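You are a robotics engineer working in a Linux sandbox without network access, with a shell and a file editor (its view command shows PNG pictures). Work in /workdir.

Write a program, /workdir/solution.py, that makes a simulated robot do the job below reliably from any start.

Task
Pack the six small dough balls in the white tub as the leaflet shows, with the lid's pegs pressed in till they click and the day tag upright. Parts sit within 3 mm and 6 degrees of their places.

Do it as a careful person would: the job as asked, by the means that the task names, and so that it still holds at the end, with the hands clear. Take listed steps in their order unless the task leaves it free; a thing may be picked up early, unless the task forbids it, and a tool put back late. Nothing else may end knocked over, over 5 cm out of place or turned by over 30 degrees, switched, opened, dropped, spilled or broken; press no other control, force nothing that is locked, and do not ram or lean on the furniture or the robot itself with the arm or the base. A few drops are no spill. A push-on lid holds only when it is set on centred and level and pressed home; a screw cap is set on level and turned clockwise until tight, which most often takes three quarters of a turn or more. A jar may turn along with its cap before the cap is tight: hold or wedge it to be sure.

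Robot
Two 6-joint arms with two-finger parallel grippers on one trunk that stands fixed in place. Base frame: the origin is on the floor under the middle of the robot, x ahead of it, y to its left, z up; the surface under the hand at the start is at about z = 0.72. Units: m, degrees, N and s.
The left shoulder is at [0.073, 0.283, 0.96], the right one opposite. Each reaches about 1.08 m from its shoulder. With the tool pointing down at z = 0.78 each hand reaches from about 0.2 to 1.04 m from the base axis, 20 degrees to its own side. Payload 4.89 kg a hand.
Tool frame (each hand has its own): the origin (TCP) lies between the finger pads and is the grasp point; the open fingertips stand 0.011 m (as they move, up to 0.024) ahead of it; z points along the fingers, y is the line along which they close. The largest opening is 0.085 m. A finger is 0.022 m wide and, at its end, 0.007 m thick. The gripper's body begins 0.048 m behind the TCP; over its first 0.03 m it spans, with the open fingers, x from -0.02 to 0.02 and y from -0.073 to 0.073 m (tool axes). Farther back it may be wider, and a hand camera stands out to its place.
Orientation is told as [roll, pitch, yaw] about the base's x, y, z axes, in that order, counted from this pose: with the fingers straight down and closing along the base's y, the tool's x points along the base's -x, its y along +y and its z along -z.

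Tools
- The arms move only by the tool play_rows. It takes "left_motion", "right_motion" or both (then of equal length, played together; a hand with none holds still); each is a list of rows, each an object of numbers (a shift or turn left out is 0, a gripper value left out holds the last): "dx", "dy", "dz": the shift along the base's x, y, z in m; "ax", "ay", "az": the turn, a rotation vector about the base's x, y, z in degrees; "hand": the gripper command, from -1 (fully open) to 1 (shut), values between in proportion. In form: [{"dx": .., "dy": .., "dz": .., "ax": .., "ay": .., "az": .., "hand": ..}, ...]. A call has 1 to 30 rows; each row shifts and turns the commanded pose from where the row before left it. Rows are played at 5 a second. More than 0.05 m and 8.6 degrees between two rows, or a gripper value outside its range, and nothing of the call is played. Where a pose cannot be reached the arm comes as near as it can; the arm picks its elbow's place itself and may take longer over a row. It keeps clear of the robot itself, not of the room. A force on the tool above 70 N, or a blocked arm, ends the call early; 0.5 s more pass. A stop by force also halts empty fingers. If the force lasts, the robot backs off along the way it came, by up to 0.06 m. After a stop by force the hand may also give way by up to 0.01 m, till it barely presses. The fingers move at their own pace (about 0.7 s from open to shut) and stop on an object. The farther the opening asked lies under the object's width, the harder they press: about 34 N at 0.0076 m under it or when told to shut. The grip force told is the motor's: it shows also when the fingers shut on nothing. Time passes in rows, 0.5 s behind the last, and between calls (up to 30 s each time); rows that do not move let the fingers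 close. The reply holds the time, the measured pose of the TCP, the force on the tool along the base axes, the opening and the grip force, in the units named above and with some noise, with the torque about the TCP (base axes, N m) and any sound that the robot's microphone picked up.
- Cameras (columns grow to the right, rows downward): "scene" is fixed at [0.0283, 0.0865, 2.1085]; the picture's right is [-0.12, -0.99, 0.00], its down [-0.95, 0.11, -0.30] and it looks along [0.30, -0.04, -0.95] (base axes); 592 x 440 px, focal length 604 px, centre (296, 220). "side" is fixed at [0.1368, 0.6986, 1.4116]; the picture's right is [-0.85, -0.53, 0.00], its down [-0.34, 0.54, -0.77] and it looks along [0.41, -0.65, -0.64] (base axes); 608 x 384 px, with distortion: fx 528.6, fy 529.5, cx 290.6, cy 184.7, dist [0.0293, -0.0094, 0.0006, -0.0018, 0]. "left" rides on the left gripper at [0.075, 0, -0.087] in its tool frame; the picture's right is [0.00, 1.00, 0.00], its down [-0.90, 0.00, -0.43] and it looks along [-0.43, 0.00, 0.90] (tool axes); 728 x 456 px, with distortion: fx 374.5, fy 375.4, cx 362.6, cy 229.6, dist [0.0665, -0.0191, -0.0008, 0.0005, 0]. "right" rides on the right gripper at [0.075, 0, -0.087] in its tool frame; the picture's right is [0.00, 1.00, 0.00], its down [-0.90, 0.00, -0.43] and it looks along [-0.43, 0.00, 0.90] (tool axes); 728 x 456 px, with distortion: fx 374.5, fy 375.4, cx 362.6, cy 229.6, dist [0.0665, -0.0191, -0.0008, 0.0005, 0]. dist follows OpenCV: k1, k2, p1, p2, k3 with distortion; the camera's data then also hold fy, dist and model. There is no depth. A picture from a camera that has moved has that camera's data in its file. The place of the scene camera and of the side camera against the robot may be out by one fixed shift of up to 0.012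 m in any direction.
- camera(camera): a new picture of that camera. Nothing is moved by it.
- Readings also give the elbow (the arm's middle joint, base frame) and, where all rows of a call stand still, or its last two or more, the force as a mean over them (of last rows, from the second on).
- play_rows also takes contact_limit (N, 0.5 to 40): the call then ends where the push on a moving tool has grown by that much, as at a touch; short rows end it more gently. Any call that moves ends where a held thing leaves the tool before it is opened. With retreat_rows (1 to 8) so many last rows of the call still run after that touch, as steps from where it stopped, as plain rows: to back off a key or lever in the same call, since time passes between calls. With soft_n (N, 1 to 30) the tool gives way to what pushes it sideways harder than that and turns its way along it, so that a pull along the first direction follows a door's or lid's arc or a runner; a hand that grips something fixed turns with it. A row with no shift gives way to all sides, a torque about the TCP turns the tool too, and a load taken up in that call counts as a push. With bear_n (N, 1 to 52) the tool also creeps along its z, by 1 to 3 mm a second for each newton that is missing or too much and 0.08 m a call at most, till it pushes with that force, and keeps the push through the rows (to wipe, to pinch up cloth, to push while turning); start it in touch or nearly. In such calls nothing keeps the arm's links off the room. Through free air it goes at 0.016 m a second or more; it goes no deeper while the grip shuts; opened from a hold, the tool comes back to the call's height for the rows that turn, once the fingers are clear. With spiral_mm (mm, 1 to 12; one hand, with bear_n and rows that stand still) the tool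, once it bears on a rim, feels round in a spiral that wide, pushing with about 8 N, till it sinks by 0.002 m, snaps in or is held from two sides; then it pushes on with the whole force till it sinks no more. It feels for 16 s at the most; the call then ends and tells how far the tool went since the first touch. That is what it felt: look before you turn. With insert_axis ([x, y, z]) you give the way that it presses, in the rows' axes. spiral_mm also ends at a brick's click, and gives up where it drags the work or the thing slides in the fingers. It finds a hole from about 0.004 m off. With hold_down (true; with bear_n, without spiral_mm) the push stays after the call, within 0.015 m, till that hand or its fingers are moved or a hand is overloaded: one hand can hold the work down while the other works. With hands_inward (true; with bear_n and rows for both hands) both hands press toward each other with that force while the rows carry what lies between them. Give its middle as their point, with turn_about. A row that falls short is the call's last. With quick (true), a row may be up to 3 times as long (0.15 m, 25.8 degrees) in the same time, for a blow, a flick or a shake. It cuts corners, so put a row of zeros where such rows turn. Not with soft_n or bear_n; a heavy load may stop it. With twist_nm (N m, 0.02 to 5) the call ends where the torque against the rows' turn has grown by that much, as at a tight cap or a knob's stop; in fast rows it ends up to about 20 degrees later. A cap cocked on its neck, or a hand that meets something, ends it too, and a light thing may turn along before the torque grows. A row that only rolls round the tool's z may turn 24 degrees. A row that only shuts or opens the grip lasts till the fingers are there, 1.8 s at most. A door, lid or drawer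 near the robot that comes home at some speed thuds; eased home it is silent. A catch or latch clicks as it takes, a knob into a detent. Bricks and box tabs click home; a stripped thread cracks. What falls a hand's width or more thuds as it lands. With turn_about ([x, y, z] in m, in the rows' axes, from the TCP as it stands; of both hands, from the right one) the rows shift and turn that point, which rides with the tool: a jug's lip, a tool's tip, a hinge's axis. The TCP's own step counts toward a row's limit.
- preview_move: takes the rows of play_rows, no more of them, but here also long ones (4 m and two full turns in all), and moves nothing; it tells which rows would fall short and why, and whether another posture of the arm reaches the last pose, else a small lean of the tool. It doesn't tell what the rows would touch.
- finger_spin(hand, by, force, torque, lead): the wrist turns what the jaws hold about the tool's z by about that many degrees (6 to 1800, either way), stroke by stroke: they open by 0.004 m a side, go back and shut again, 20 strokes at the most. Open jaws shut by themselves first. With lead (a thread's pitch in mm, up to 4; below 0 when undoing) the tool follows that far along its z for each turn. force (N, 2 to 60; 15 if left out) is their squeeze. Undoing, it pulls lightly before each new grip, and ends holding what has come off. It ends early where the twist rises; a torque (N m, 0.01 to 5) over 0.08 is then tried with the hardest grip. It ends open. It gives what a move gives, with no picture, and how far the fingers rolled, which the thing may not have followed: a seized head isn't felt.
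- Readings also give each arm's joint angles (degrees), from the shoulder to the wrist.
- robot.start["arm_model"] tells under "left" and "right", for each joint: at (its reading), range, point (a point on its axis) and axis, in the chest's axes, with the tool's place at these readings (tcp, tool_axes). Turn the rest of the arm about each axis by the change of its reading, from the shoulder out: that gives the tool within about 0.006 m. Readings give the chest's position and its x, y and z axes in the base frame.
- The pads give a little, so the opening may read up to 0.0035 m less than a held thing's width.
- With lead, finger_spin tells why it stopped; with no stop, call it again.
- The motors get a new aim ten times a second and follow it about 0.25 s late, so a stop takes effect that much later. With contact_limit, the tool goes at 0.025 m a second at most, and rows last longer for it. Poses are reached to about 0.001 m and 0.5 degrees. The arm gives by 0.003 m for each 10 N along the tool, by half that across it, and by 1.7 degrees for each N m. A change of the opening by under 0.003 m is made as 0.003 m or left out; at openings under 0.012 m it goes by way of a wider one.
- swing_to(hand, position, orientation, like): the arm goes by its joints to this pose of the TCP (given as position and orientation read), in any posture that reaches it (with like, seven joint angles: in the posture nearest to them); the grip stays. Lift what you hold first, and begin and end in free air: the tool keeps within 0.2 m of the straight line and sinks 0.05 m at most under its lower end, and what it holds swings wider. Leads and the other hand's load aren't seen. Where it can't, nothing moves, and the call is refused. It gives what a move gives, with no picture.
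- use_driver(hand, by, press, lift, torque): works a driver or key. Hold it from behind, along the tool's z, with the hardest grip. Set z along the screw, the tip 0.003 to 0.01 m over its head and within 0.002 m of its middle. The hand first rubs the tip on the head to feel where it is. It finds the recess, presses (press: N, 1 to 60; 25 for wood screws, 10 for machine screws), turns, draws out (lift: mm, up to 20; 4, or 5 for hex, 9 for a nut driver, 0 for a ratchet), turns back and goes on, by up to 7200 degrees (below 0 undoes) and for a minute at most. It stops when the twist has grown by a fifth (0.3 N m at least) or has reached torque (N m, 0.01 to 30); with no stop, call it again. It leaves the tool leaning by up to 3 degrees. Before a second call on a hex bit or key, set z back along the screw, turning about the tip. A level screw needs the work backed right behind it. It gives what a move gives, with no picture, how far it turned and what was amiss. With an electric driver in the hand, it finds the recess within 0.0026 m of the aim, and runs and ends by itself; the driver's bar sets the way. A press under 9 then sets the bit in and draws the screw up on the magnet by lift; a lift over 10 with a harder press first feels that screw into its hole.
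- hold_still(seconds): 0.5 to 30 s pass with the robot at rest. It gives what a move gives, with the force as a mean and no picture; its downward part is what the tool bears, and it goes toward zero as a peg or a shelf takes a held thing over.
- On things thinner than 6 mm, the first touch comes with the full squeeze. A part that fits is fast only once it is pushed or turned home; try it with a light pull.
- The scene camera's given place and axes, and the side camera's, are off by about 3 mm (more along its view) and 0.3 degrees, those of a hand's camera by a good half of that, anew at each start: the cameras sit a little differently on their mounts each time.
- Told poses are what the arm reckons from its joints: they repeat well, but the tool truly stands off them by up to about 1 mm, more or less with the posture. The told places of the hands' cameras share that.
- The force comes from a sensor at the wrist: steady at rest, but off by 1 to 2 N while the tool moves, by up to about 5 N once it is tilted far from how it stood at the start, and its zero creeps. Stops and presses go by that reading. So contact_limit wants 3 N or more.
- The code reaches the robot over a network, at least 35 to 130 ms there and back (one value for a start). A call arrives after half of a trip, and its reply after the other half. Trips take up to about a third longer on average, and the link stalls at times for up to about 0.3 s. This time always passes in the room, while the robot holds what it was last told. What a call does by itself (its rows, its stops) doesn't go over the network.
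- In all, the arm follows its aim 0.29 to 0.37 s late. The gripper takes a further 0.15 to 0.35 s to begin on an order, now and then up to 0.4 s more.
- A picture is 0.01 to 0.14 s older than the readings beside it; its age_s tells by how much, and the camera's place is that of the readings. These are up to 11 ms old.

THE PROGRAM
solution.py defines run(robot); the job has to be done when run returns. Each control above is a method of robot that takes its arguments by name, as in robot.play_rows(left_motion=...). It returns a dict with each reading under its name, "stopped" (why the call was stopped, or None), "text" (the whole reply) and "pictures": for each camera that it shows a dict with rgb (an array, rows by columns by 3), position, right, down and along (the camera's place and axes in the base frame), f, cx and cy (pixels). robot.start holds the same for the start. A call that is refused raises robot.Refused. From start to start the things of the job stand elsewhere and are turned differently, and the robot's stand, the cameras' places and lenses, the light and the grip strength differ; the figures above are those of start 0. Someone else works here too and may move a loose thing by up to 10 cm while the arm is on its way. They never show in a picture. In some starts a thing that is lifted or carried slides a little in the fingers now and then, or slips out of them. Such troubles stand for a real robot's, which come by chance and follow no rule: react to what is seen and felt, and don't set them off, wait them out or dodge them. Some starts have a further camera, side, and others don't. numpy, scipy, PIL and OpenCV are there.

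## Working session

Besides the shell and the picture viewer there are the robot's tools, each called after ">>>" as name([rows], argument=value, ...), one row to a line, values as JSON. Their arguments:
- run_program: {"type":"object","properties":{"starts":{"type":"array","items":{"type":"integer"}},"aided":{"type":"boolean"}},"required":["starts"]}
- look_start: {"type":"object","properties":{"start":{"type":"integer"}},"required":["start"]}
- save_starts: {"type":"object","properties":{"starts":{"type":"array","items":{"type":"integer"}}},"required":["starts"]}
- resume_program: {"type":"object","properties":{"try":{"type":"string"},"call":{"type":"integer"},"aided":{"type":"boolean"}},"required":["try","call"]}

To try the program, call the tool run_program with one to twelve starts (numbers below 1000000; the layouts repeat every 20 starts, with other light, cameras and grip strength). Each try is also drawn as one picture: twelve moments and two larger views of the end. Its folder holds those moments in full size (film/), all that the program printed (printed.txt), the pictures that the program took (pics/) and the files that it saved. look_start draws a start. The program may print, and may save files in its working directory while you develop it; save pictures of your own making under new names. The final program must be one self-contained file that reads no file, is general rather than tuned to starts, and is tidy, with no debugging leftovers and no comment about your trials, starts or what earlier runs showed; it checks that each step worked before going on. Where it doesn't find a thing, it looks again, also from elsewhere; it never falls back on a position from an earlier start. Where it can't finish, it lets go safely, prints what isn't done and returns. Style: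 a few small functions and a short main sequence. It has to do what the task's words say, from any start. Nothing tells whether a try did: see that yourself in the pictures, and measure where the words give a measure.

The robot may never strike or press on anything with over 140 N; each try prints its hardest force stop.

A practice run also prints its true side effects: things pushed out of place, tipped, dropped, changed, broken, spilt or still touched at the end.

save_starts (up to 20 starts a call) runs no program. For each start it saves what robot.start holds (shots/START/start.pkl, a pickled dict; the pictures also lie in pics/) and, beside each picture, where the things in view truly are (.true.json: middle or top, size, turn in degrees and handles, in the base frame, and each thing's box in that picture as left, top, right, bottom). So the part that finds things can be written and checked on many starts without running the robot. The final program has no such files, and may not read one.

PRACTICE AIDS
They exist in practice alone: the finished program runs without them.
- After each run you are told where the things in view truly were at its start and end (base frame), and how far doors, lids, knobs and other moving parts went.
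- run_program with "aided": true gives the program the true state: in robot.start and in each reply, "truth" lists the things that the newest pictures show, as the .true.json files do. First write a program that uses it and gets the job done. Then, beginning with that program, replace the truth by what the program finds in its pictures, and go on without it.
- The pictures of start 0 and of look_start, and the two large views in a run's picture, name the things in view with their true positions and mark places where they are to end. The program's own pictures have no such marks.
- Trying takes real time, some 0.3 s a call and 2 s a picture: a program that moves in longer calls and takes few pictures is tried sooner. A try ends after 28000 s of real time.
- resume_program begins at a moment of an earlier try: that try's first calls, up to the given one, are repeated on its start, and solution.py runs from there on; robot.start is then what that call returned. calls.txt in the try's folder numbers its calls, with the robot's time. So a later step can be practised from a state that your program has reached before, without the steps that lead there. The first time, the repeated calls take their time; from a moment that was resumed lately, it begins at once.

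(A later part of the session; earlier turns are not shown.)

View /workdir/runs/050_start313/film.png

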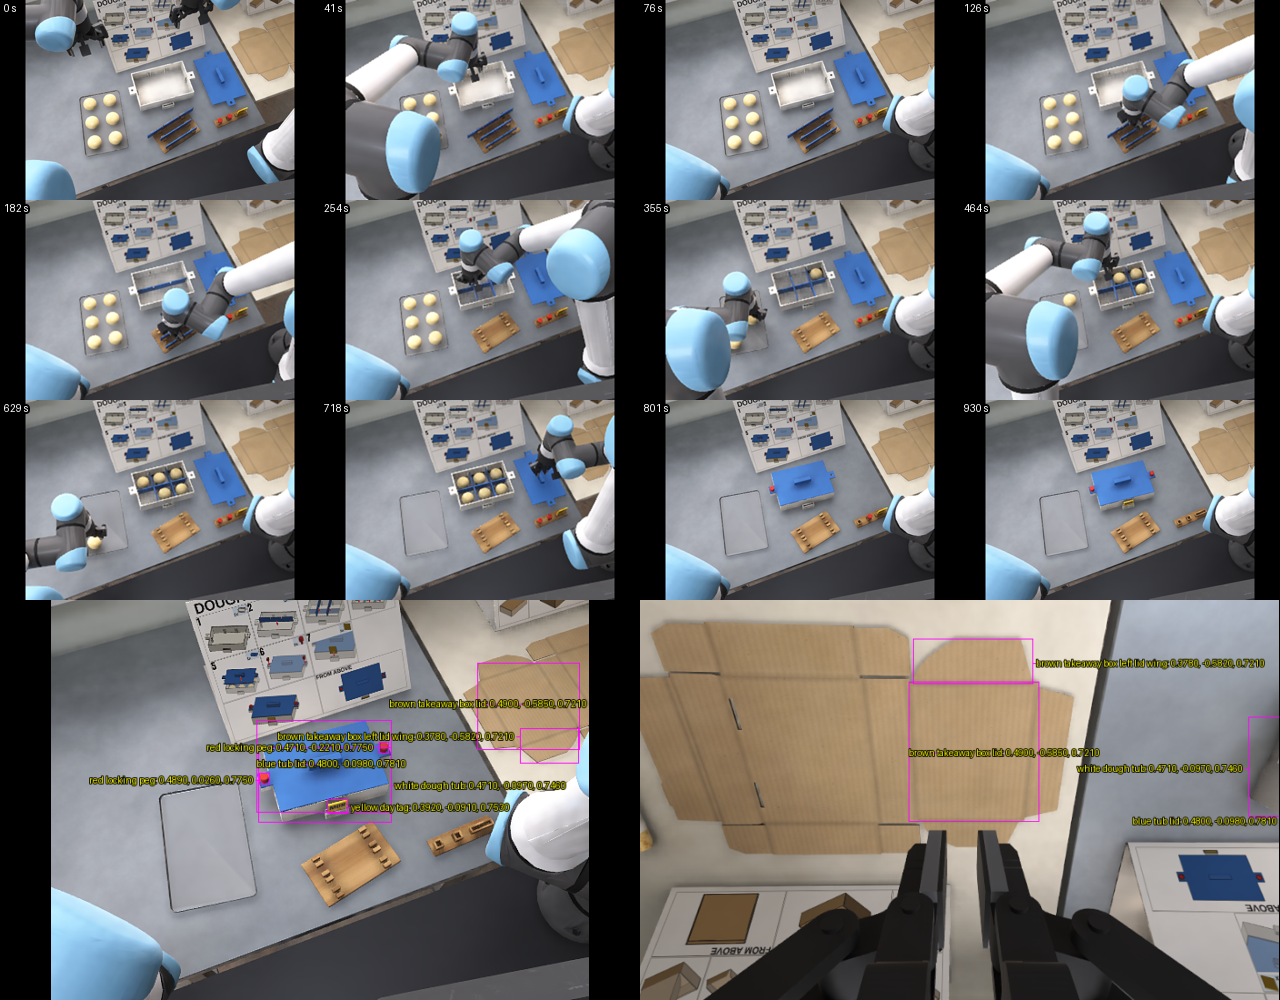

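```bash
cd /workdir && sed -n 1,440p src/4_job.py
```

```text
# ---------------------------------------------------------------- how the parts are held

# hand: the hand's pose in the part's frame. width: the part's, between the pads.
# wide, tight, loose: the openings to come with, to hold and to let go.
# deeper: how much farther the fingers go if nothing stops them. risk: how much less sure it is.
Grip = namedtuple("Grip", "hand width wide tight loose deeper risk")


def grip_at(tips, width, risk=0, deeper=0, slack=12):
    """A firm grip, given by the pose of the fingertips in the part's frame."""
    risk += 3 * deeper + 5 * (12 - slack)
    return Grip(tips @ pose(z=fingertip(width)), width, width + slack, 0, width + 8, deeper, risk)


def by_faces(xs, z, leans):
    """Grips on a thin part's faces, also narrow and shallow ones for where it stands close to something."""
    return [grip_at(pose(x, 0, z, 0, lean) @ pose(z=back), 4, abs(x + 1) / 3 + back, 0, slack)
            for x in xs for lean in leans for back, slack in ((0, 12), (0, 5), (12, 5))]


def by_edges(xs):
    """Grips across a divider that lies flat or aslant."""
    return [grip_at(pose(x, 0, 17, 0, 0, slant - 90) @ pose(0, 0, -17 * sin - depth, spin),
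                    34 * np.sqrt(1 - sin ** 2) + 4 * sin, abs(x) / 4 + slant ** 2 / 12, 6 - depth, slack)
            for x in xs for slant in (-36, -24, -12, 0, 12, 24, 36) for sin in [abs(np.sin(np.radians(slant)))]
            for depth in (6, 0) for spin in (0, 180) for slack in (12, 5)]


def by_sides(z, width):
    """Grips across a peg or tag that has fallen over."""
    return [grip_at(pose(0, 0, z, 90, lean) @ pose(0, 0, -depth, spin), width, 0, 6 - depth, slack)
            for lean in (60, 90, 110, 135) for depth in (6, 0) for spin in (0, 180) for slack in (12, 5)]


def one_end_first(length):
    """A divider's way past the rim: one end dips in and is laid against the wall, then the other follows."""
    slant = -np.degrees(14 / length)
    return [pose(2, 0, 61, 0, slant), pose(2, 0, 48, 0, slant), pose(-1.8, 0, 48, 0, slant),
            pose(-1.8, 0, 39), pose(-1, 0, 34), pose(-1, 0, -5)]


# rest: its height as it is laid out. sunk: how much of it its holder or seat hides. holder: what it stands in.
# way: the poses, counted from its place, by which it goes in. touch: the force that tells that it is blocked.
# push: the forces with which it is pressed in if it is not home then. weight: its most, in N.
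# caught: the height over its place up to which the tub keeps it from falling over.
Part = namedtuple("Part", "shape rest sunk holder way touch push weight caught grips")
RACK = [box(85, 15, (0, 0)), box((46, 64), 9, (12, 12)), box((-64, -46), 9, (12, 12))]
LONG_DIVIDER = Part(LONG, 6, -1, RACK, one_end_first(213), 8, (), 0.4, 15,
                    by_faces((0, -15, 15, -55, 55, -85, 85), 14, (0, -20, 20))
                    + by_faces((-90, -60, -20, 20, 60, 90), 18, (135, 225))
                    + by_edges((-92, -65, -45, -20, 20, 45, 65, 92)))
SHORT_DIVIDER = Part(SHORT, 6, -1, RACK, one_end_first(143), 8, (), 0.4, 15,
                     by_faces((-20, 20, -35, 35, -49, 49), 14, (0, -20, 20))
                     + by_faces((-50, -28, 28, 50), 18, (135, 225)) + by_edges((-58, -44, -28, 0, 28, 44, 58)))
DOUGH_BALL = Part(BALL, 4, -1, [box(45, 45, (0, 0))], [pose(z=55), pose(z=-0.5)], 4, (), 1, 12,
                  [Grip(pose(0, 0, 33, 45), 45, 64, 45, 54, 0, 0)])
TUB_LID = Part(LID, 0, 6.5, [], [pose(z=22), pose(z=-5)], 10, (), 3, 22, [grip_at(pose(z=14), 16)])
LOCKING_PEG = Part(PEG, 5, 15, [box(20, 20, (1, 1)), box(10, 10, (13, 13))], [pose(z=28), pose(z=19)],
                   6, (32, 52), 0.2, 8,
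                   [grip_at(pose(z=18.7), 18), grip_at(pose(-6, 0, 23.5, 0, 30), 18),
                    grip_at(pose(-1, 0, 24.8, 0, 45), 18, 50), *by_sides(2, 8.5)])
DAY_TAG = Part(TAG, 5, 17, [box(26, 20, (1, 1)), box(24, 6, (13, 13))], [pose(z=28), pose(z=-3)],
               6, (10,), 0.2, 10,
               [grip_at(pose(0, -4, 27, 90), 40), grip_at(pose(0, -9.5, 35.5, 90, 30), 40),
                *by_sides(11, 40), *by_faces((0,), 11, (-110, -90, -70, 70, 90, 110))])

# The leaflet's steps: each part and its place in the tub's frame.
STEPS = [(LONG_DIVIDER, pose(z=4)),
         *[(SHORT_DIVIDER, pose(x, 0, 4, 90)) for x in (36, -36)],
         *[(DOUGH_BALL, pose(x, y, 4)) for x in (72, 0, -72) for y in (37, -37)],
         (TUB_LID, pose(z=45)),
         *[(LOCKING_PEG, pose(x, 0, 40)) for x in (-HOLE_X, HOLE_X)],
         (DAY_TAG, pose(0, POCKET_Y, 10))]

# What the fingers have to keep clear of: the tub's floor, pocket, walls, lugs and ribs, and the leaflet behind it.
TUB_WALLS = [box(111, 76, (4, 4)), POCKET,
             *[solid * (x, y, 1) for x in (1, -1) for y in (1, -1) for solid in (
                 box(111, (72, 76), (52, 52)), box((107, 111), 76, (52, 52)), box((111, 136), 16, (52, 52)),
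                 box((30, 42), (64, 72), (34, 34)), box((99, 107), 6, (34, 34)))]]
LEAFLET_FOOT, LEAFLET_LEAN = 100, 0.7
LEAFLET = [box(310, (LEAFLET_FOOT + LEAFLET_LEAN * z, 420), (z, z)) for z in range(10, 250, 10)]


def twins(shape, step=90):
    """The turns of a part about its own upright that change nothing."""
    return [pose(yaw=yaw) for yaw in range(0, 360, shape.period or step)]


def as_seen(part, T=np.eye(4)):
    """The part's shape, less what a socket hides of it when it is upright."""
    return part.shape._replace(sunk=part.sunk) if tilt_of(T) < 8 else part.shape


def difference(shape, A, B):
    """How far any point of a part lies from itself in two poses."""
    points = np.vstack(shape.solids)
    return norm(put(A, points) - put(B, points), axis=1).max()


# ---------------------------------------------------------------- keeping track of the table

class Job:
    """The two arms and what they know of the table."""

    def __init__(self, robot):
        self.robot, reply = robot, dict(robot.start)
        self.arms = [Arm(robot, "right", reply), Arm(robot, "left", reply)]
        self.tub = pose(550, 0, TABLE)
        self.cover = TUB, pose()
        self.todo, self.seated, self.loose, self.fixtures = list(STEPS), [], [], []
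        self.missed = []  # hand poses in which the present part was not got hold of
        self.stands = []  # the parts that were seen standing outside the tub, and where
        self.ball_fell = False

    @property
    def other(self):
        return self.arms[self.arm is self.arms[0]]

    def parts(self):
        """The parts whose poses are known."""
        return [(part, self.tub @ place) for part, place in self.seated] + self.loose

    def arms_for(self, T):
        aside = T[1, 3] - self.tub[1, 3]
        return sorted(self.arms, key=lambda arm: -arm.sign * aside - 300 * (arm is self.arm) + 999 * bool(arm.load))

    def use(self, arm):
        self.arm = arm
        self.other.park()

    def views(self, options, arms=None, opening=85):
        """Pictures from the first set of poses that an arm reaches."""
        for arm in arms or self.arms_for(options[0][0]) if options else ():
            self.use(arm)
            for poses in (poses for poses in options if max(map(arm.strain, poses)) < 200 and arm.reaches(poses)):
                arm.travel(poses[0])
                if not arm.load:
                    arm.grip(opening)
                views = [arm.look()]
                for T in poses[1:]:
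                    arm.go(T)
                    views.append(arm.look())
                return views
        return []

    def heights(self, shape=TUB, T=None):
        """The map of the heights of what stands on the table. The leaflet stands behind a part that is seen at T."""
        points = put(pose() if T is None else inv(self.tub) @ T, np.vstack(shape.solids))
        back = max((points @ (0, 1, -LEAFLET_LEAN)).max() - LEAFLET_FOOT, 0)
        solids = self.fixtures + [put(self.tub, solid) for solid in TUB_WALLS + [s + (0, back, 0) for s in LEAFLET]]
        solids += [put(T, solid) for part, T in self.parts() for solid in part.shape.solids]
        grid = np.full((1300, 1800), TABLE, np.float32)
        for solid in sorted(solids, key=lambda s: s[:, 2].max()):
            flat = solid[:, 1::-1] + (900, 0)
            cv2.fillConvexPoly(grid, flat[hull(flat)].round().astype(np.int32), solid[:, 2].max())
        return grid

    def doubt(self, hand):
        """How much a hand pose is like those in which the part was missed."""
        return sum(max(60 - 0.6 * apart(hand, H), 0) * (hand[:3, 1] @ H[:3, 1]) ** 2 for H in self.missed)

    def avoid(self, hand, opening):
        """Note that something unseen stands where the fingertips are."""
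        self.fixtures += [put(hand, solid[solid[:, 2] < 0]) for solid in gripper(opening)[::3]]

    def prepare(self, views, shape, near=None):
        """Tell the views what can stand before this part, and leave out the known ones of its colour."""
        heights = self.heights(shape, near)
        for view in views:
            view.heights, view.blind = heights, view.own
            for part, T in self.parts():
                if part.shape.colour is shape.colour:
                    view.hide(part.shape.solids, T, margin=2)


def viewpoint(point, height, yaw, angle, aside=0, lean=0):
    """The hand pose whose camera, height above the point, sees it at this angle from the vertical.

    With lean, all that is tipped away from the robot, which gives a near arm more room.
    """
    return pose(*point, 0, lean) @ pose(yaw=yaw) @ pose(75 - height * np.tan(np.radians(angle)), aside, height - 87.5)


def settle(views, shape, T, reach):
    """Fit a part that may lie any way, though rather on one of its faces."""
    free = range(6) if shape.period else (X, Y, Z, PITCH, ROLL)
    T = fit(views, shape, right_way_up(views, shape, T), free, reach, pose(*bounds(shape)[0]))
    flat = on_its_face(shape, T)
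    flat = fit(views, shape, flat, (X, Y, Z, YAW), 4, inv(flat) @ pose(*middle(shape, flat)))
    return right_way_up(views, shape, flat if score(views, shape, flat) > score(views, shape, T) - 0.04 else T)


def ranked(views, shape, poses):
    found = sorted(((score(views, shape, T), T) for T in poses), key=lambda c: -c[0])
    if found and found[0][0] > 0.25: log("  ranked", shape.name, *[f"{m:.2f}{six(T, 0)}" for i, (m, T) in enumerate(found[:12]) if m > 0.25 and all(apart(T, P) > 3 for _, P in found[:i])][:7])  #D
    return found


def upright_ones(views, shape, rest, count):
    """Scores and poses of what looks like the part standing at this height, the best first."""
    seeds = [T for view in views if count for T in likely_places(view, shape, rest, count)]
    return ranked(views, shape, [fit(views, shape, T, reach=16 if len(views) > 1 else 4) for T in seeds])


def fallen_ones(views, shape, spot, reach, guesses):
    """Scores and poses of what looks like the part lying any way within reach of a spot, the best first."""
    log("  fallen:")  #D
    poses = [settle(views, shape, T, 9) for T in likely_poses(views, shape, spot, reach, 20) + guesses]
    return ranked(views, shape, [T for T in poses
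                                 if bottom(shape, T) > TABLE - 4 and (shape is not LID or tilt_of(T) < 90)])


def look_over(job, spot):
    """Three pictures of the table round a spot."""
    return job.views([[viewpoint((*spot, TABLE), 340, yaw, angle, aside, lean)
                       for angle, aside in ((28, 0), (12, -70), (12, 70))]
                      for yaw, lean in ((0, 0), (0, 15), (0, 30), (90, 0), (-90, 0))])


def places_to_look(job, shape, rest):
    """The spots that the scene camera suggests, and then all over the table."""
    for arm in job.arms:
        arm.park()
    scene = View(job.robot.camera(camera="scene")["pictures"]["scene"])
    if shape is not job.cover[0]:
        job.prepare([scene], shape)
    yield from [T[:2, 3] for _, T in upright_ones([scene], shape, rest, 8) if apart(T, job.tub) < WORK_AREA][:2]
    yield from sorted(itertools.product((300, 480, 660), (-300, 0, 300)), key=lambda p: norm(p - job.tub[:2, 3]))


def track_tub(job, views, search=False):
    """Bring the tub's pose up to date from pictures. Tells whether they show it."""
    shape, place = job.cover
    T = fit(views, shape, job.tub @ place, reach=9)
    value, T = max([(score(views, shape, T), T), *upright_ones(views, shape, place[2, 3], 3 * search)],
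                   key=lambda c: c[0])
    log("  tub", numbers(inv(job.tub @ place) @ T)[[0, 1, 3]].round(2), round(value, 2)); rec("tub", views, shape, job.tub @ place)  #D
    if value > 0.5:
        job.tub = min((T @ twin @ inv(place) for twin in twins(shape)),
                      key=lambda P: abs(wrap(yaw_of(P) - yaw_of(job.tub))))
    return value > 0.5


def find_tub(job, *first):
    for spot in itertools.chain(first, places_to_look(job, job.cover[0], job.cover[1][2, 3])):
        if (views := look_over(job, spot)) and track_tub(job, views, search=True):
            return
    raise Failed("the tub is not to be seen")


def check_tub(job, yaw):
    """Have the working arm measure the tub from above. If it has a load, the other one searches for a lost tub."""
    arm = job.arm
    for may_search in (bool(arm.load), False):
        views = job.views([[viewpoint(put(job.tub, np.array([0, 0, 52])), 260, way, 26 if abs(way) > 50 else 20)]
                           for way in (yaw, 0)], [arm])
        if views and track_tub(job, views):
            return
        if not may_search:
            raise Failed("the tub is not where it was")
        find_tub(job, job.tub[:2, 3])


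def calibrate_camera(job, arm):
    """Learn from the tub how a hand's camera sits, and its colour cast."""
    for _ in range(3):
        over = [pose(*job.tub[:2, 3], TABLE + height, yaw) @ pose(x, y) for height, yaw, x, y in
                [(190, 0, 0, 0), (150, -90, 0, 0), (130, 0, 20, 50), (130, 0, 20, -50), (150, 90, 0, 0)]]
        if not (views := job.views([over, over[:4], over[:1] + over[2:4]], [arm])):
            return
        fix, T = calibrate(views, TUB, job.tub)
        log("calibrated", arm.side, six(fix, 2), six(T, 2), white_gains(views, T), [round(score([view], TUB, T), 2) for view in views])  #D
        if min(score([view], TUB, T) for view in views) > 0.2:
            arm.fix, arm.gains, job.tub = fix, arm.gains * white_gains(views, T), T
            return
        find_tub(job, job.tub[:2, 3])


def note_standing(job, views, part, spot, earlier):
    """Note the parts of a kind that stand round a spot, also at earlier poses that their colour still fills."""
    job.prepare(views, part.shape)
    shape, missing = as_seen(part), sum(p is part for p, _ in job.todo) - sum(p is part for p, _ in job.loose)
    if missing <= 0:
        return
    rec("upright", views, shape, part.rest, missing, spot)  #D
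    poses = [T for value, T in upright_ones(views, shape, part.rest, missing + 2)
             if value > 0.5 and norm(T[:2, 3] - spot) < 230]
    if part.shape.colour is BLUE:
        poses += [T for T in earlier if tilt_of(T) < 1 and min(filled(view, shape, T) for view in views) > 0.9]
    for T in poses:
        if all(apart(T, P) > 25 for p, P in job.loose if p is part):
            job.loose.append((part, T))
            if apart(T, job.tub) > 110:
                job.fixtures += [put(T, solid) for solid in part.holder]
                job.stands.append((part, T))


def survey(job, wanted, spot):
    """Note the parts that stand round a spot, and a wanted one that has fallen there."""
    views = look_over(job, spot)
    if not views:
        return
    log(" SURVEY", wanted.shape.name, np.round(spot))  #D
    earlier, job.loose = job.loose, [(part, T) for part, T in job.loose if norm(T[:2, 3] - spot) > 170]
    for part in (TUB_LID, LONG_DIVIDER, SHORT_DIVIDER, DOUGH_BALL, LOCKING_PEG, DAY_TAG):
        note_standing(job, views, part, spot, [T for p, T in earlier if p is part])
    job.loose.sort(key=lambda known: norm(known[1][:2, 3] - spot))
    job.prepare(views, wanted.shape)
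    places = [job.tub @ place for part, place in job.todo if part is wanted]
    if len(places) > sum(part is wanted for part, _ in job.loose):
        for view in views:
            view.hide(LEAFLET[1:], job.tub)
        rec("fallen", views, wanted.shape, spot, places)  #D
        found = fallen_ones(views, wanted.shape, spot, 190, places)
        job.loose[:0] = [(wanted, T) for value, T in found[:1] if value > 0.35]
    job.loose = [(part, T) for part, T in job.loose if apart(T, job.tub) < WORK_AREA]


def close_views(job, shape, T):
    """Two pictures of a part from near by, if possible with nothing in the way."""
    point, heights = middle(shape, T), job.heights(shape, T)
    height = max(130 + 0.5 * bounds(shape)[1][0], TABLE + 200 - point[2])
    along = wrap(yaw_of(T), 180) if shape.period else 0
    options = [[viewpoint(point, height, wrap(along + turn), 22, height * aside, lean) for aside in asides]
               for lean in (0, 20, 40) for turn in (0, 180, 90, -90) for asides in ((0.4, -0.4), (0.7, 0), (0, -0.7))]
    options = [poses for poses in options
               if abs(yaw_of(poses[0])) < 130 and all(clearance(heights, P, 12) > 5 for P in poses)]
    if tilt_of(T) > 10:
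        points = put(T, scatter(shape, 50))
        options.sort(key=lambda poses: -min(round(3 * in_sight(heights, (P @ job.arm.mount)[:3, 3], points).mean())
                                            for P in poses))
    return job.views(options, opening=12)


def inspect(job, part, T):
    """The part's pose from two close pictures, if it is about at T."""
    shape = as_seen(part, T)
    if not (views := close_views(job, shape, T)):
        return None
    if apart(T, job.tub) < 150 and part is not TUB_LID:
        track_tub(job, views)
    job.prepare(views, shape, T)
    rec("inspect", views, shape, T)  #D
    shifted = fit(views, shape, T, (X, Y, Z), 16)
    free = settle(views, shape, shifted, 6)
    level = fit(views, shape, raised(shifted, T[2, 3] - shifted[2, 3]), reach=6)
    value, best = score(views, shape, level), level
    if tilt_of(T) > 1 or value < max(score(views, shape, free) - 0.12, 0.5):
        value, best = [*fallen_ones(views, part.shape, middle(shape, T)[:2], 30, [free, level]), (0, T)][0]
    log("  inspect", shape.name, six(best), "level" if best is level else "FREE", round(value, 2), truth(shape, best))  #D
    return best if value > 0.35 else None


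def find(job, part):
    """The pose of a part of this kind that isn't yet known to be in its place."""
    spots = places_to_look(job, as_seen(part), part.rest)
    while True:
        if known := [number for number, (p, _) in enumerate(job.loose) if p is part]:
            guess = job.loose.pop(known[0])[1]
            if (T := inspect(job, part, guess)) is not None:
                return T
        elif (spot := next(spots, None)) is not None:
            survey(job, part, spot)
        else:
            raise Failed(f"no {part.shape.name} is to be seen")


# ---------------------------------------------------------------- planning a grip

def clearance(heights, hand, opening, width=None):
    """How far the gripper stays above what is on the table, at an opening and as it closes to a width."""
    openings = (opening, width + 2) if width else (opening,)
    points = np.vstack([gripper_points(round(gap)) for gap in openings])
    return above(heights, put(hand @ pose(z=fingertip(opening) - fingertip(width or opening)), points)).min()


def hands_clash(a, a_opening, b, b_opening):
    gaps, _ = KDTree(gripper_points(round(a_opening))).query(
        put(inv(a) @ b, gripper_points(round(b_opening))), distance_upper_bound=3)
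    return gaps.min() < 3


def handovers(job, part, held, grip, giver):
    """Ways to pass a part to the other hand, the easiest first: the part's pose, the giver's, and the new grip."""
    taker, ways, heights = job.arms[giver is job.arms[0]], [], job.heights()
    for new, twin in itertools.product([new for new in part.grips if tilt_of(new.hand) < 1], twins(part.shape, 30)):
        a, b = inv(held @ twin), new.hand
        if hands_clash(a, grip.loose, b, new.wide + 4):
            continue
        side = (a[:3, 2] - b[:3, 2]) * giver.sign
        between = pose()
        between[:3, :3] = Rotation.align_vectors([(0, 1, 0), (0, 0, 1)], [side, a[:3, 2] + b[:3, 2] + 0.01],
                                                 [np.inf, 1])[0].as_matrix()
        for yaw, spin in itertools.product((0, -30, 30), range(0, 360, 45)):
            T = pose(max(job.tub[0, 3] - 60, 470), 0, TABLE + 160, yaw, spin) @ between @ pose(*-bounds(part.shape)[0])
            strain = giver.strain(T @ a) + taker.strain(T @ b) + new.risk + abs(yaw) / 2
            if strain < 300 and min(clearance(heights, T @ hand, 85) for hand in (a, b)) > 15:
                ways.append((strain, T, T @ a, new))
    return [way[1:] for way in sorted(ways, key=lambda way: way[0])]


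def seat_for(job, part, place, grip, heights):
    """The strain at the part's place, and that place, turned so that it suits the working arm and this grip."""
    def strain(seat):
        hand = job.tub @ seat @ grip.hand
        return job.arm.strain(hand) + 500 * (part is not DOUGH_BALL and clearance(heights, hand, grip.loose) < 0)

    return min(((strain(place @ twin), place @ twin) for twin in twins(part.shape)), key=lambda s: s[0])


def leanings(T):
    """Poses of a ball with the same middle as at T, tipped about the line between the fingers."""
    return [pose(*middle(BALL, T), yaw, lean) @ pose(0, 0, -17, -45)
            for yaw in range(0, 360, 15) for lean in (0, 7, 15, 36, -36)]


def pinches(part, T):
    """Wide grips on the faces of a leaning divider, each with the pose into which closing them stands it up."""
    lean = wrap(numbers(T)[ROLL], 180)
    P = moved(T, [ROLL], [-lean], pose(*bounds(part.shape)[0]))
    P = raised(P, bottom(part.shape, T) - bottom(part.shape, P))
    return [(grip._replace(wide=10 + 34 * abs(np.sin(np.radians(lean))), deeper=4), P @ twin) for grip in part.grips
            if 12 < abs(lean) < 60 and grip.width == 4 and grip.wide > 12 for twin in twins(part.shape)]


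def has_room(heights, hand, grip):
    """Whether the gripper can come to a pose along its fingers, and close there."""
    return all(clearance(heights, hand @ pose(z=back), grip.wide, grip.width) > -0.8 for back in (0, 15, 30))


def ways_to_take(part, T, heights):
    """The grips that there is room for, each with the pose in which it counts the part to be, and its risk."""
    if not part.shape.period:
        T = T @ pose(yaw=np.degrees(np.arctan2(-T[2, 0], T[2, 1]))) if tilt_of(T) > 10 else pose(*T[:3, 3])
    ways = [(grip, T @ twin) for grip in part.grips for twin in twins(part.shape, 15)]
    if part is DOUGH_BALL:  # it need not be taken square
        ways += [(part.grips[0], P) for P in leanings(T)]
    elif part.holder is RACK:
        ways += pinches(part, T)
```

```bash
cd /workdir && sed -n 440,868p src/4_job.py
```

```text
        ways += pinches(part, T)
    return ((grip, P, grip.risk + 2 * tilt_of(inv(T) @ P)) for grip, P in ways
            if tilt_of(P @ grip.hand) < 50 and has_room(heights, P @ grip.hand, grip))


def is_final(grip):
    """Whether a part can be put in its place with this grip. If not, the other hand has to take it over."""
    return tilt_of(grip.hand) < 50


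def with_margin(heights):
    return cv2.dilate(heights, np.ones((9, 9), np.uint8))


def plan(job, part, T, place):
    """Choose an arm and a grip, if any will do: the grip, the part's pose as it counts it, and the hand's later yaw."""
    heights = job.heights(part.shape, T)
    roomy, ways = with_margin(heights), list(ways_to_take(part, T, heights))
    for arm in job.arms_for(T) if ways else ():
        job.use(arm)
        options = []
        for grip, P, risk in ways:
            hand = P @ grip.hand
            strain, seat = seat_for(job, part, place, grip, heights) if is_final(grip) else (100, None)
            strain += arm.strain(hand) + risk + job.doubt(hand) + 30 * (not has_room(roomy, hand, grip))
            if strain < 500:
                options.append((strain, grip, P, seat))
        log("  options", arm.side, len(options), *[f"{o[0]:.0f}{six(o[1].hand, 0)}" for o in sorted(options, key=lambda o: o[0])[:2]])  #D
        for _, grip, P, seat in sorted(options, key=lambda option: option[0])[:40]:
            then = [job.tub @ seat @ grip.hand] if is_final(grip) else [
                hand for _, hand, _ in handovers(job, part, inv(grip.hand), grip, arm)[:1]]
            if then and arm.reaches([P @ grip.hand @ pose(z=50), P @ grip.hand, *then]):
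                return grip, P, yaw_of(then[0])
    return None


def plan_drag(job, part, T):
    """The shortest level shift after which there is room for a grip, and the hand pose on the part that makes it."""
    heights, (centre, size) = job.heights(part.shape, T), bounds(part.shape)
    roomy, points = with_margin(heights), put(T, centre + 0.85 * (scatter(part.shape, 200) - centre))  # it may graze
    along = T[:3, size.argmax()] * (1, 1, 0)
    heading = np.degrees(np.arctan2(along[1], along[0]))
    points_on = [middle(part.shape, T) + share * size.max() * along for share in (0, 0.15, -0.15, 0.3, -0.3)]
    hands = [pose(*point, 0, lean) @ pose(0, 0, fingertip(0), heading + turn)
             for lean in (0, 30) for point in points_on for turn in (90, -90, 0, 180)]
    for arm in job.arms_for(T):
        job.use(arm)
        usable = [H for H in hands if clearance(heights, H, 0) > 0 and arm.strain(H) < 60 and arm.reaches([H])]
        for distance, turn in itertools.product((15, 30, 45, 60, 80, 110), range(0, 360, 10)) if usable else ():
            path = np.linspace(0, distance * pose(yaw=heading + turn)[:3, 0], distance // 3)
            blocked, shift = above(heights, points + path[:, None]) < -3, pose(*path[-1])
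            if (blocked.any(0) & ~blocked[0]).sum() > 4 or not any(
                    arm.strain(P @ grip.hand) < 60 for grip, P, _ in ways_to_take(part, shift @ T, roomy)):
                continue
            for H in sorted(usable, key=job.doubt):
                if all(clearance(heights, pose(*by) @ H, 0) > 0 for by in path) and arm.reaches([H, shift @ H]):
                    return shift, H
    return None


# ---------------------------------------------------------------- handling

def clear_of_all(job, hand):
    """The working hand's pose, raised or lowered so that its load passes over the tub."""
    shape, place = job.cover
    lowest = bottom(job.arm.load.part.shape, hand @ job.arm.load.held)
    return raised(hand, put(job.tub @ place, np.vstack(shape.solids))[:, 2].max() + 20 - lowest)


def release(arm):
    """Let the load go, and draw the hand back."""
    opening, arm.load = arm.load.grip.loose, None
    arm.grip(opening)
    arm.go(arm.pose @ pose(z=45), step=10)


def lift(job, tare):
    """Raise the load clear of the tub. If something heavier comes up with it, put it back."""
    arm, start = job.arm, job.arm.pose
    arm.go(raised(start, 20), step=8)
    log("    weight", round(arm.weight() - tare, 1), arm.load.part.shape.name)  #D
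    if arm.weight() - tare > arm.load.part.weight + 2.2:
        job.avoid(raised(start, 3), arm.load.grip.wide)
        arm.move(raised(start, -5), step=3, contact_limit=10)
        release(arm)
        raise Failed("it is stuck")
    arm.go(clear_of_all(job, arm.pose), step=15)


def last_look(job, part, T, hand):
    """Go just above the pose in which the hand is to take the part, and measure the part's pose once more."""
    arm, shape = job.arm, as_seen(part, T)
    arm.travel(hand @ pose(z=50))
    arm.grip(85)
    view = arm.look()
    job.prepare([view], shape, T)
    rec("last", [view], shape, T, inv(T) @ hand)  #D
    seen = fit([view], shape, T, (Y, YAW) if bounds(shape)[1][0] > 100 else (X, Y), 9, inv(T) @ hand)
    log("  last look", six(inv(hand) @ seen @ inv(T) @ hand), round(score([view], shape, seen), 2), round(filled(view, shape, seen), 2), truth(shape, seen))  #D
    if filled(view, shape, seen) < 0.5:
        raise Failed("it is not where it was")
    return seen


def pick(job, part, T, grip):
    """Take up the part that the working hand is just above."""
    arm, hand = job.arm, T @ grip.hand
    arm.grip(grip.wide)
    tare = arm.weight()
    end = hand @ pose(z=-0.7 - grip.deeper)
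    arm.feel([hand @ pose(z=22), end], min(part.touch, 5))
    if arm.distance_to(end) > grip.deeper + 3.5:
        job.avoid(arm.pose, grip.wide)
        raise Failed("something is in the fingers' way")
    if arm.distance_to(end) > 5:  # a link may rest on the tub's rim: with the fingers closer, they sink further
        arm.grip(grip.width + 1)
        arm.move(end, step=2, contact_limit=5)
        log("  caged", round(arm.gap, 1), round(arm.distance_to(end), 1))  #D
    arm.close_on(grip.tight)
    log("  gripped", arm.opening, round(arm.gap, 1), arm.reading("grip_force"), arm.reading("force")); grasped(arm)  #D
    offset = numbers(inv(hand) @ arm.pose)
    arm.load = Load(part, grip, inv(grip.hand @ pose(offset[X], 0, offset[Z])), T)
    arm.check_hold()
    del job.missed[-1:]
    practice_drop(job)  #D
    lift(job, tare)


def measure_load(job, side_view, doubt):
    """Measure the load's pose in the working hand afresh, and take it if it is off by more than the doubt."""
    arm, (part, _, held, _) = job.arm, job.arm.load
    views = [arm.look(at_load=True), side_view]
    hand, shape, pads = views[0].hand, part.shape, inv(held) @ pose(z=-15)
    job.prepare(views[:1], shape)
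    side = put(inv(hand), side_view.T[:3, 3])[1]
    side_view.hide([solid for solid in gripper(arm.gap) if solid[:, 1].mean() * side > 0], hand, margin=3)
    rec("slide", views, shape, hand, held)  #D
    guesses = [moved(hand @ held, (Z, PITCH), by, pads) for by in itertools.product((0, -10), (0, -12, 12))]
    value, seen = ranked(views[1:], shape, [fit(views[1:], shape, T, (X, Z, PITCH), 12, pads) for T in guesses])[0]
    seen = fit(views, shape, seen, (X, Z, PITCH), 2.5, pads)
    log("  in hand", round(difference(shape, seen, hand @ held), 1), (inv(hand) @ np.r_[middle(shape, seen) - middle(shape, hand @ held), 0])[:3].round(1), numbers(inv(hand) @ seen @ inv(held))[4].round(1), round(value, 2), inhand(arm, shape, held))  #D
    if value > 0.4 and difference(shape, seen, hand @ held) > doubt:
        arm.load = arm.load._replace(held=inv(hand) @ seen)


def check_slide(job):
    """Show the load to the other hand's camera, which looks at it level, to see whether it has slid."""
    arm, other = job.arm, job.other
    arm.travel(pose(*job.tub[:2, 3], TABLE + 180, 0, numbers(arm.load.grip.hand)[PITCH]))
    point = middle(arm.load.part.shape, arm.pose @ arm.load.held)
    beside = pose(*point, -90 * other.sign) @ pose(-150, 0, 54, 0, -65)
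    if other.reaches([beside]):
        other.grip(85)
        other.travel(beside)
        view = other.look()
        other.go(other.home)
        arm.check_hold()
        measure_load(job, view, 2)


def hand_over(job):
    """Pass the load to the other hand, which takes it so that it can put it in its place."""
    giver, taker = job.arm, job.other
    part, old, held, origin = giver.load
    for T, hand, grip in handovers(job, part, held, old, giver)[:8]:
        if giver.reaches([hand]):
            giver.travel(hand)
            if taker.reaches([T @ grip.hand @ pose(z=70), T @ grip.hand]):
                break
    else:
        raise Failed("the hands can't meet")
    taker.travel(T @ grip.hand @ pose(z=70))
    taker.grip(85)
    measure_load(job, taker.look(), 0)
    T = giver.pose @ giver.load.held @ inv(hand @ held) @ T
    taker.grip(grip.wide + 4)
    taker.feel([T @ grip.hand @ pose(z=25), T @ grip.hand], 5)
    if taker.distance_to(T @ grip.hand) > 3.5:
        raise Failed("the other hand can't get at it")
    taker.close_on(grip.tight)
    if not taker.holds():
        raise Failed("the other hand has missed it")
    taker.load = Load(part, grip, inv(grip.hand), pose(*middle(part.shape, origin)[:2], TABLE, yaw_of(T)))
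    release(giver)
    giver.go(giver.pose @ pose(z=20))
    job.use(taker)


def put_in(job, place):
    """Carry the load to its place, lower it in and let go. Tells whether it clicked."""
    arm, (part, grip, _, _) = job.arm, job.arm.load
    _, seat = seat_for(job, part, place, grip, job.heights())
    for attempt in range(3):
        arm.go(clear_of_all(job, job.tub @ seat @ part.way[0] @ inv(arm.load.held)))
        if attempt or part is not TUB_LID and score([arm.look()], job.cover[0], job.tub @ job.cover[1]) < 0.3:
            check_tub(job, yaw_of(arm.pose))
        home, *way = [job.tub @ seat @ T @ inv(arm.load.held) for T in (pose(), *part.way)]
        arm.go(clear_of_all(job, way[0]))
        tare = arm.weight()
        arm.feel(way, part.touch)
        clicked = (arm.pose - home)[2, 3] > 2 and arm.press(part.push)
        log("    depth", (arm.pose - home)[:3, 3].round(1), clicked)  #D
        if clicked or -3.3 < (arm.pose - home)[2, 3] < part.caught:
            release(arm)
            return clicked
        lift(job, tare)
        check_slide(job)
    raise Failed("it doesn't go in")


def coax(job, T, place):
    """Nudge a ball to the middle of its cell, with a light pinch along each diagonal. Returns the last of them."""
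    arm = job.arm
    check_tub(job, 0)
    hands = [job.tub @ place @ pose(yaw=yaw) for yaw in (45, 135)]
    for off, hand in sorted(((abs(put(inv(H), middle(BALL, T))[1]), H) for H in hands), key=lambda c: -c[0]):
        height, pinch = (np.interp(off, (0, 3, 6, 12), by) for by in ((36, 42, 46, 50), (46, 44, 41, 36)))
        arm.grip(53)
        arm.go(raised(hand, 80))
        arm.feel([raised(hand, 70), raised(hand, height)], 3)
        arm.grip(pinch)
        log("    coax", round(off, 1), arm.reading("grip_force"), arm.reading("force"))  #D
        arm.grip(53)
        arm.go(raised(hand, 80), step=10)
    return hand


def tamp(job, part, T):
    """Push a part that stands in its hole home with the shut fingers."""
    arm, top = job.arm, pose(*T[:3, 3]) @ pose(z=bounds(part.shape)[1][2] + fingertip(0))
    arm.grip(0)
    arm.travel(raised(top, 40))
    arm.feel([raised(top, 10), raised(top, -5)], part.touch)
    arm.play([{}] * 12, bear_n=part.push[-1])
    log("  tamped", (arm.pose - top)[:3, 3].round(1))  #D
    arm.go(raised(top, 40))


def drag(job, shift, hand):
    """Press the shut fingers on a fallen part and draw it along."""
    arm = job.arm
    job.missed.append(hand)
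    arm.grip(0)
    arm.travel(raised(hand, 60))
    arm.feel([raised(hand, 25), raised(hand, -2)], 4)
    arm.move(shift @ arm.pose, step=5, bear_n=5)
    log("  dragged", six(shift), six(arm.pose), arm.reading("force"))  #D
    arm.go(raised(arm.pose, 60), step=15)
    return shift


def let_go(job):
    """Set down what a hand still holds where it was taken from, and draw the hands back."""
    for arm in sorted(job.arms, key=lambda arm: bool(arm.load)):
        if arm.load and arm.holds():
            job.use(arm)
            down = arm.load.origin @ inv(arm.load.held)
            arm.move(*route(arm.pose, raised(down, 30)))
            for aside in (0, 1.2, -1.2, 2.4, -2.4, 0):  # a holder's slot has to be felt for
                arm.move(raised(down, 22) @ pose(y=aside), step=8)
                arm.move(down @ pose(y=aside), step=1.8, contact_limit=4)
                if arm.distance_to(down) < 5:
                    break
            job.loose.append((arm.load.part, arm.load.origin))
        arm.load = None
        if apart(arm.pose, arm.home) > 10:
            arm.grip(min(max(arm.opening, arm.gap + 8), 85))
            arm.move(arm.pose @ pose(z=50), step=15)


def sits(part, T, place):
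    """Whether a part's pose is that of its place. All but the balls are held sideways once they are down."""
    shift = middle(part.shape, T - place) @ place[:3, :3]
    off = norm(shift * ((1, 1, 0.4) if part is DOUGH_BALL else (0.3, 0.7, 1.1)))
    turn = min(norm(turn_of(inv(place @ twin) @ T)) for twin in twins(part.shape))
    log("  SITS?", (put(inv(place), middle(part.shape, T)) - bounds(part.shape)[0]).round(1), round(turn if part.shape.period else tilt_of(T), 1)) if off < 20 else None  #D
    return off < 2.6 and (turn if part.shape.period else tilt_of(T)) < (ROLLS_BACK if part is DOUGH_BALL else 6)


def take(job, part, T, grip, P, yaw):
    """Take the part at T, as planned, so that it can be put in its place. The arm that will do so measures that."""
    if is_final(grip) and not hides_tub(part, T):
        check_tub(job, yaw)
    job.missed.append(P @ grip.hand)
    log("  take", six(grip.hand, 0), round(grip.wide), "as", six(P, 0))  #D
    pick(job, part, last_look(job, part, T, P @ grip.hand) @ inv(T) @ P, grip)
    if not is_final(grip):
        hand_over(job)
        check_tub(job, 0)


def hovers(T, place):
    """Whether a ball seems to be clear of its cell's floor, as it does when it is upside down."""
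    return middle(BALL, T - place)[2] > (1.7 if tilt_of(T) < ROLLS_BACK else 4.2)


def turned_over(T):
    """The pose of a ball that is upside down, and seems to hover upright at T."""
    return raised(moved(T, [PITCH], [180], pose(*bounds(BALL)[0])), -3)


def set_aside(job, T):
    """Set the ball that was taken at T down where one has stood, nearer to upright. Returns its pose as then seen."""
    arm, heights = job.arm, job.heights()
    grip, skew = arm.load.grip, inv(arm.load.origin) @ T
    spots = [S for part, S in job.stands if part is DOUGH_BALL and above(heights, put(S, BALL.solids[0])).min() > -1]
    ways = [raised(P, spot[2, 3] - bottom(BALL, P @ skew)) for spot in spots for P in leanings(spot)]
    ways.sort(key=lambda P: 2 * tilt_of(P @ skew) + arm.strain(P @ grip.hand))
    origin = next((P for P in ways if clearance(heights, P @ grip.hand, 85) > 0
                   and arm.reaches([P @ grip.hand, P @ grip.hand @ pose(z=50)])), arm.load.origin)
    arm.load, expected = arm.load._replace(origin=origin), origin @ skew
    log("  set aside", round(tilt_of(T)), "->", round(tilt_of(expected)), six(origin @ grip.hand, 0))  #D
    let_go(job)
    T = inspect(job, job.loose.pop()[0], expected)
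    return turned_over(T) if T is not None and tilt_of(inv(expected) @ T) > 90 else T


def in_cell(part, T, place):
    off = middle(BALL, T - place)
    return part is DOUGH_BALL and norm(off[:2]) < 35 and off[2] < 17


def mend_ball(job, T, place):
    """Centre a ball in its cell; if it is there and not upright, take it out. Returns its pose as then seen."""
    centred = norm(middle(BALL, T - job.tub @ place)[:2]) < 2
    diagonal = coax(job, T, place)
    if not centred or tilt_of(T) < ROLLS_BACK:
        return inspect(job, DOUGH_BALL, job.tub @ place)
    pick(job, DOUGH_BALL, diagonal @ pose(yaw=-45), DOUGH_BALL.grips[0]._replace(wide=53))
    return set_aside(job, T)


def hides_tub(part, T):
    return part is TUB_LID and middle(LID, T)[2] > TABLE + 20


def check_unclicked(job, part, place):
    """The pose of a part that was put in without a click. A peg is first given another push."""
    if part.push:  # that may have shifted the tub
        check_tub(job, 0)
    T = inspect(job, part, job.tub @ place)
    if part is LOCKING_PEG and T is not None and apart(T, job.tub @ place) < 3 and tilt_of(T) < 15:
        tamp(job, part, T)
        return inspect(job, part, job.tub @ place)
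    return T


def bring(job, part, T, place):
    """Move a part from its pose T to a place, or else to where it is easier to take. Returns its pose as then seen."""
    if in_cell(part, T, job.tub @ place):
        return mend_ball(job, T, place)
    if choice := plan(job, part, T, place):
        grip, P, yaw = choice
        take(job, part, T, grip, P, yaw)
        if part is DOUGH_BALL and tilt_of(inv(T) @ P) > ROLLS_BACK:
            return set_aside(job, T)
        return job.tub @ place if put_in(job, place) else check_unclicked(job, part, place)
    if (tilt_of(T) > 20 or part is DOUGH_BALL) and (choice := plan_drag(job, part, T)):
        return inspect(job, part, drag(job, *choice) @ T)
    log("NOROOM", six(T, 0))  #D
    job.loose.append((part, T))
    return find(job, part)


def look_again(job, part):
    """After a mishap: empty the hands, and see afresh where the tub (unless the lid hides it) and the part are."""
    spot = job.arm.pose[:2, 3]
    job.ball_fell |= part is DOUGH_BALL
    let_go(job)
    if part is TUB_LID:
        track_tub(job, look_over(job, job.tub[:2, 3]), search=True)
    else:
        find_tub(job, job.tub[:2, 3])
    survey(job, part, spot)
    return find(job, part)


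def do_step(job):
    """Bring the next part to its place, and see that it sits there."""
    part = job.todo[0][0]
    T = first = find(job, part)
    for _ in range(ROUNDS):
        free = [number for number, (p, _) in enumerate(job.todo) if p is part]
        number = min(free, key=lambda n: min(norm(middle(part.shape, job.tub @ job.todo[n][1] - T)[:2]), 35))
        place = job.todo[number][1]
        if in_cell(part, T, job.tub @ place) and hovers(T, job.tub @ place):
            T = turned_over(T)
        if sits(part, T, job.tub @ place):
            job.seated.append(job.todo.pop(number))
            job.missed.clear()
            if part is TUB_LID:
                job.cover = as_seen(part), place
            return
        try:
            if (T := bring(job, part, T, inv(job.tub) @ first if hides_tub(part, T) else place)) is None:
                raise Failed("it is not where it should be")
        except Failed as trouble:
            print(f"{part.shape.name}: {trouble}; looking again")
            log("FAILED", trouble, six(job.arm.pose, 0), job.arm.reply["clock"], since(job.arm))  #D
            T = look_again(job, part)
    raise Failed(f"the {part.shape.name} doesn't get to its place")


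def recheck_balls(job):
    """A ball that fell may have pushed others aside: have them all seen to once more."""
    for ball in [step for step in job.seated if step[0] is DOUGH_BALL]:
        job.seated = [step for step in job.seated if step is not ball]
        job.todo.insert(0, ball)
        job.loose.insert(0, (DOUGH_BALL, job.tub @ ball[1]))
        do_step(job)


def run(robot):
    job = Job(robot)
    try:
        find_tub(job)
        for arm in (job.other, job.arm):
            calibrate_camera(job, arm)
        while job.todo:
            if job.ball_fell and job.todo[0][0] is TUB_LID:
                recheck_balls(job)
            log("STEP", job.todo[0][0].shape.name, job.arm.reply["clock"]); keep(job)  #D
            do_step(job)
        print("The tub is packed.")
    except (Failed, robot.Refused) as trouble:
        print(f"Stopped: {trouble}. Not in place:", ", ".join(part.shape.name for part, _ in job.todo))
        let_go(job)
    for arm in job.arms:
        arm.park()
```

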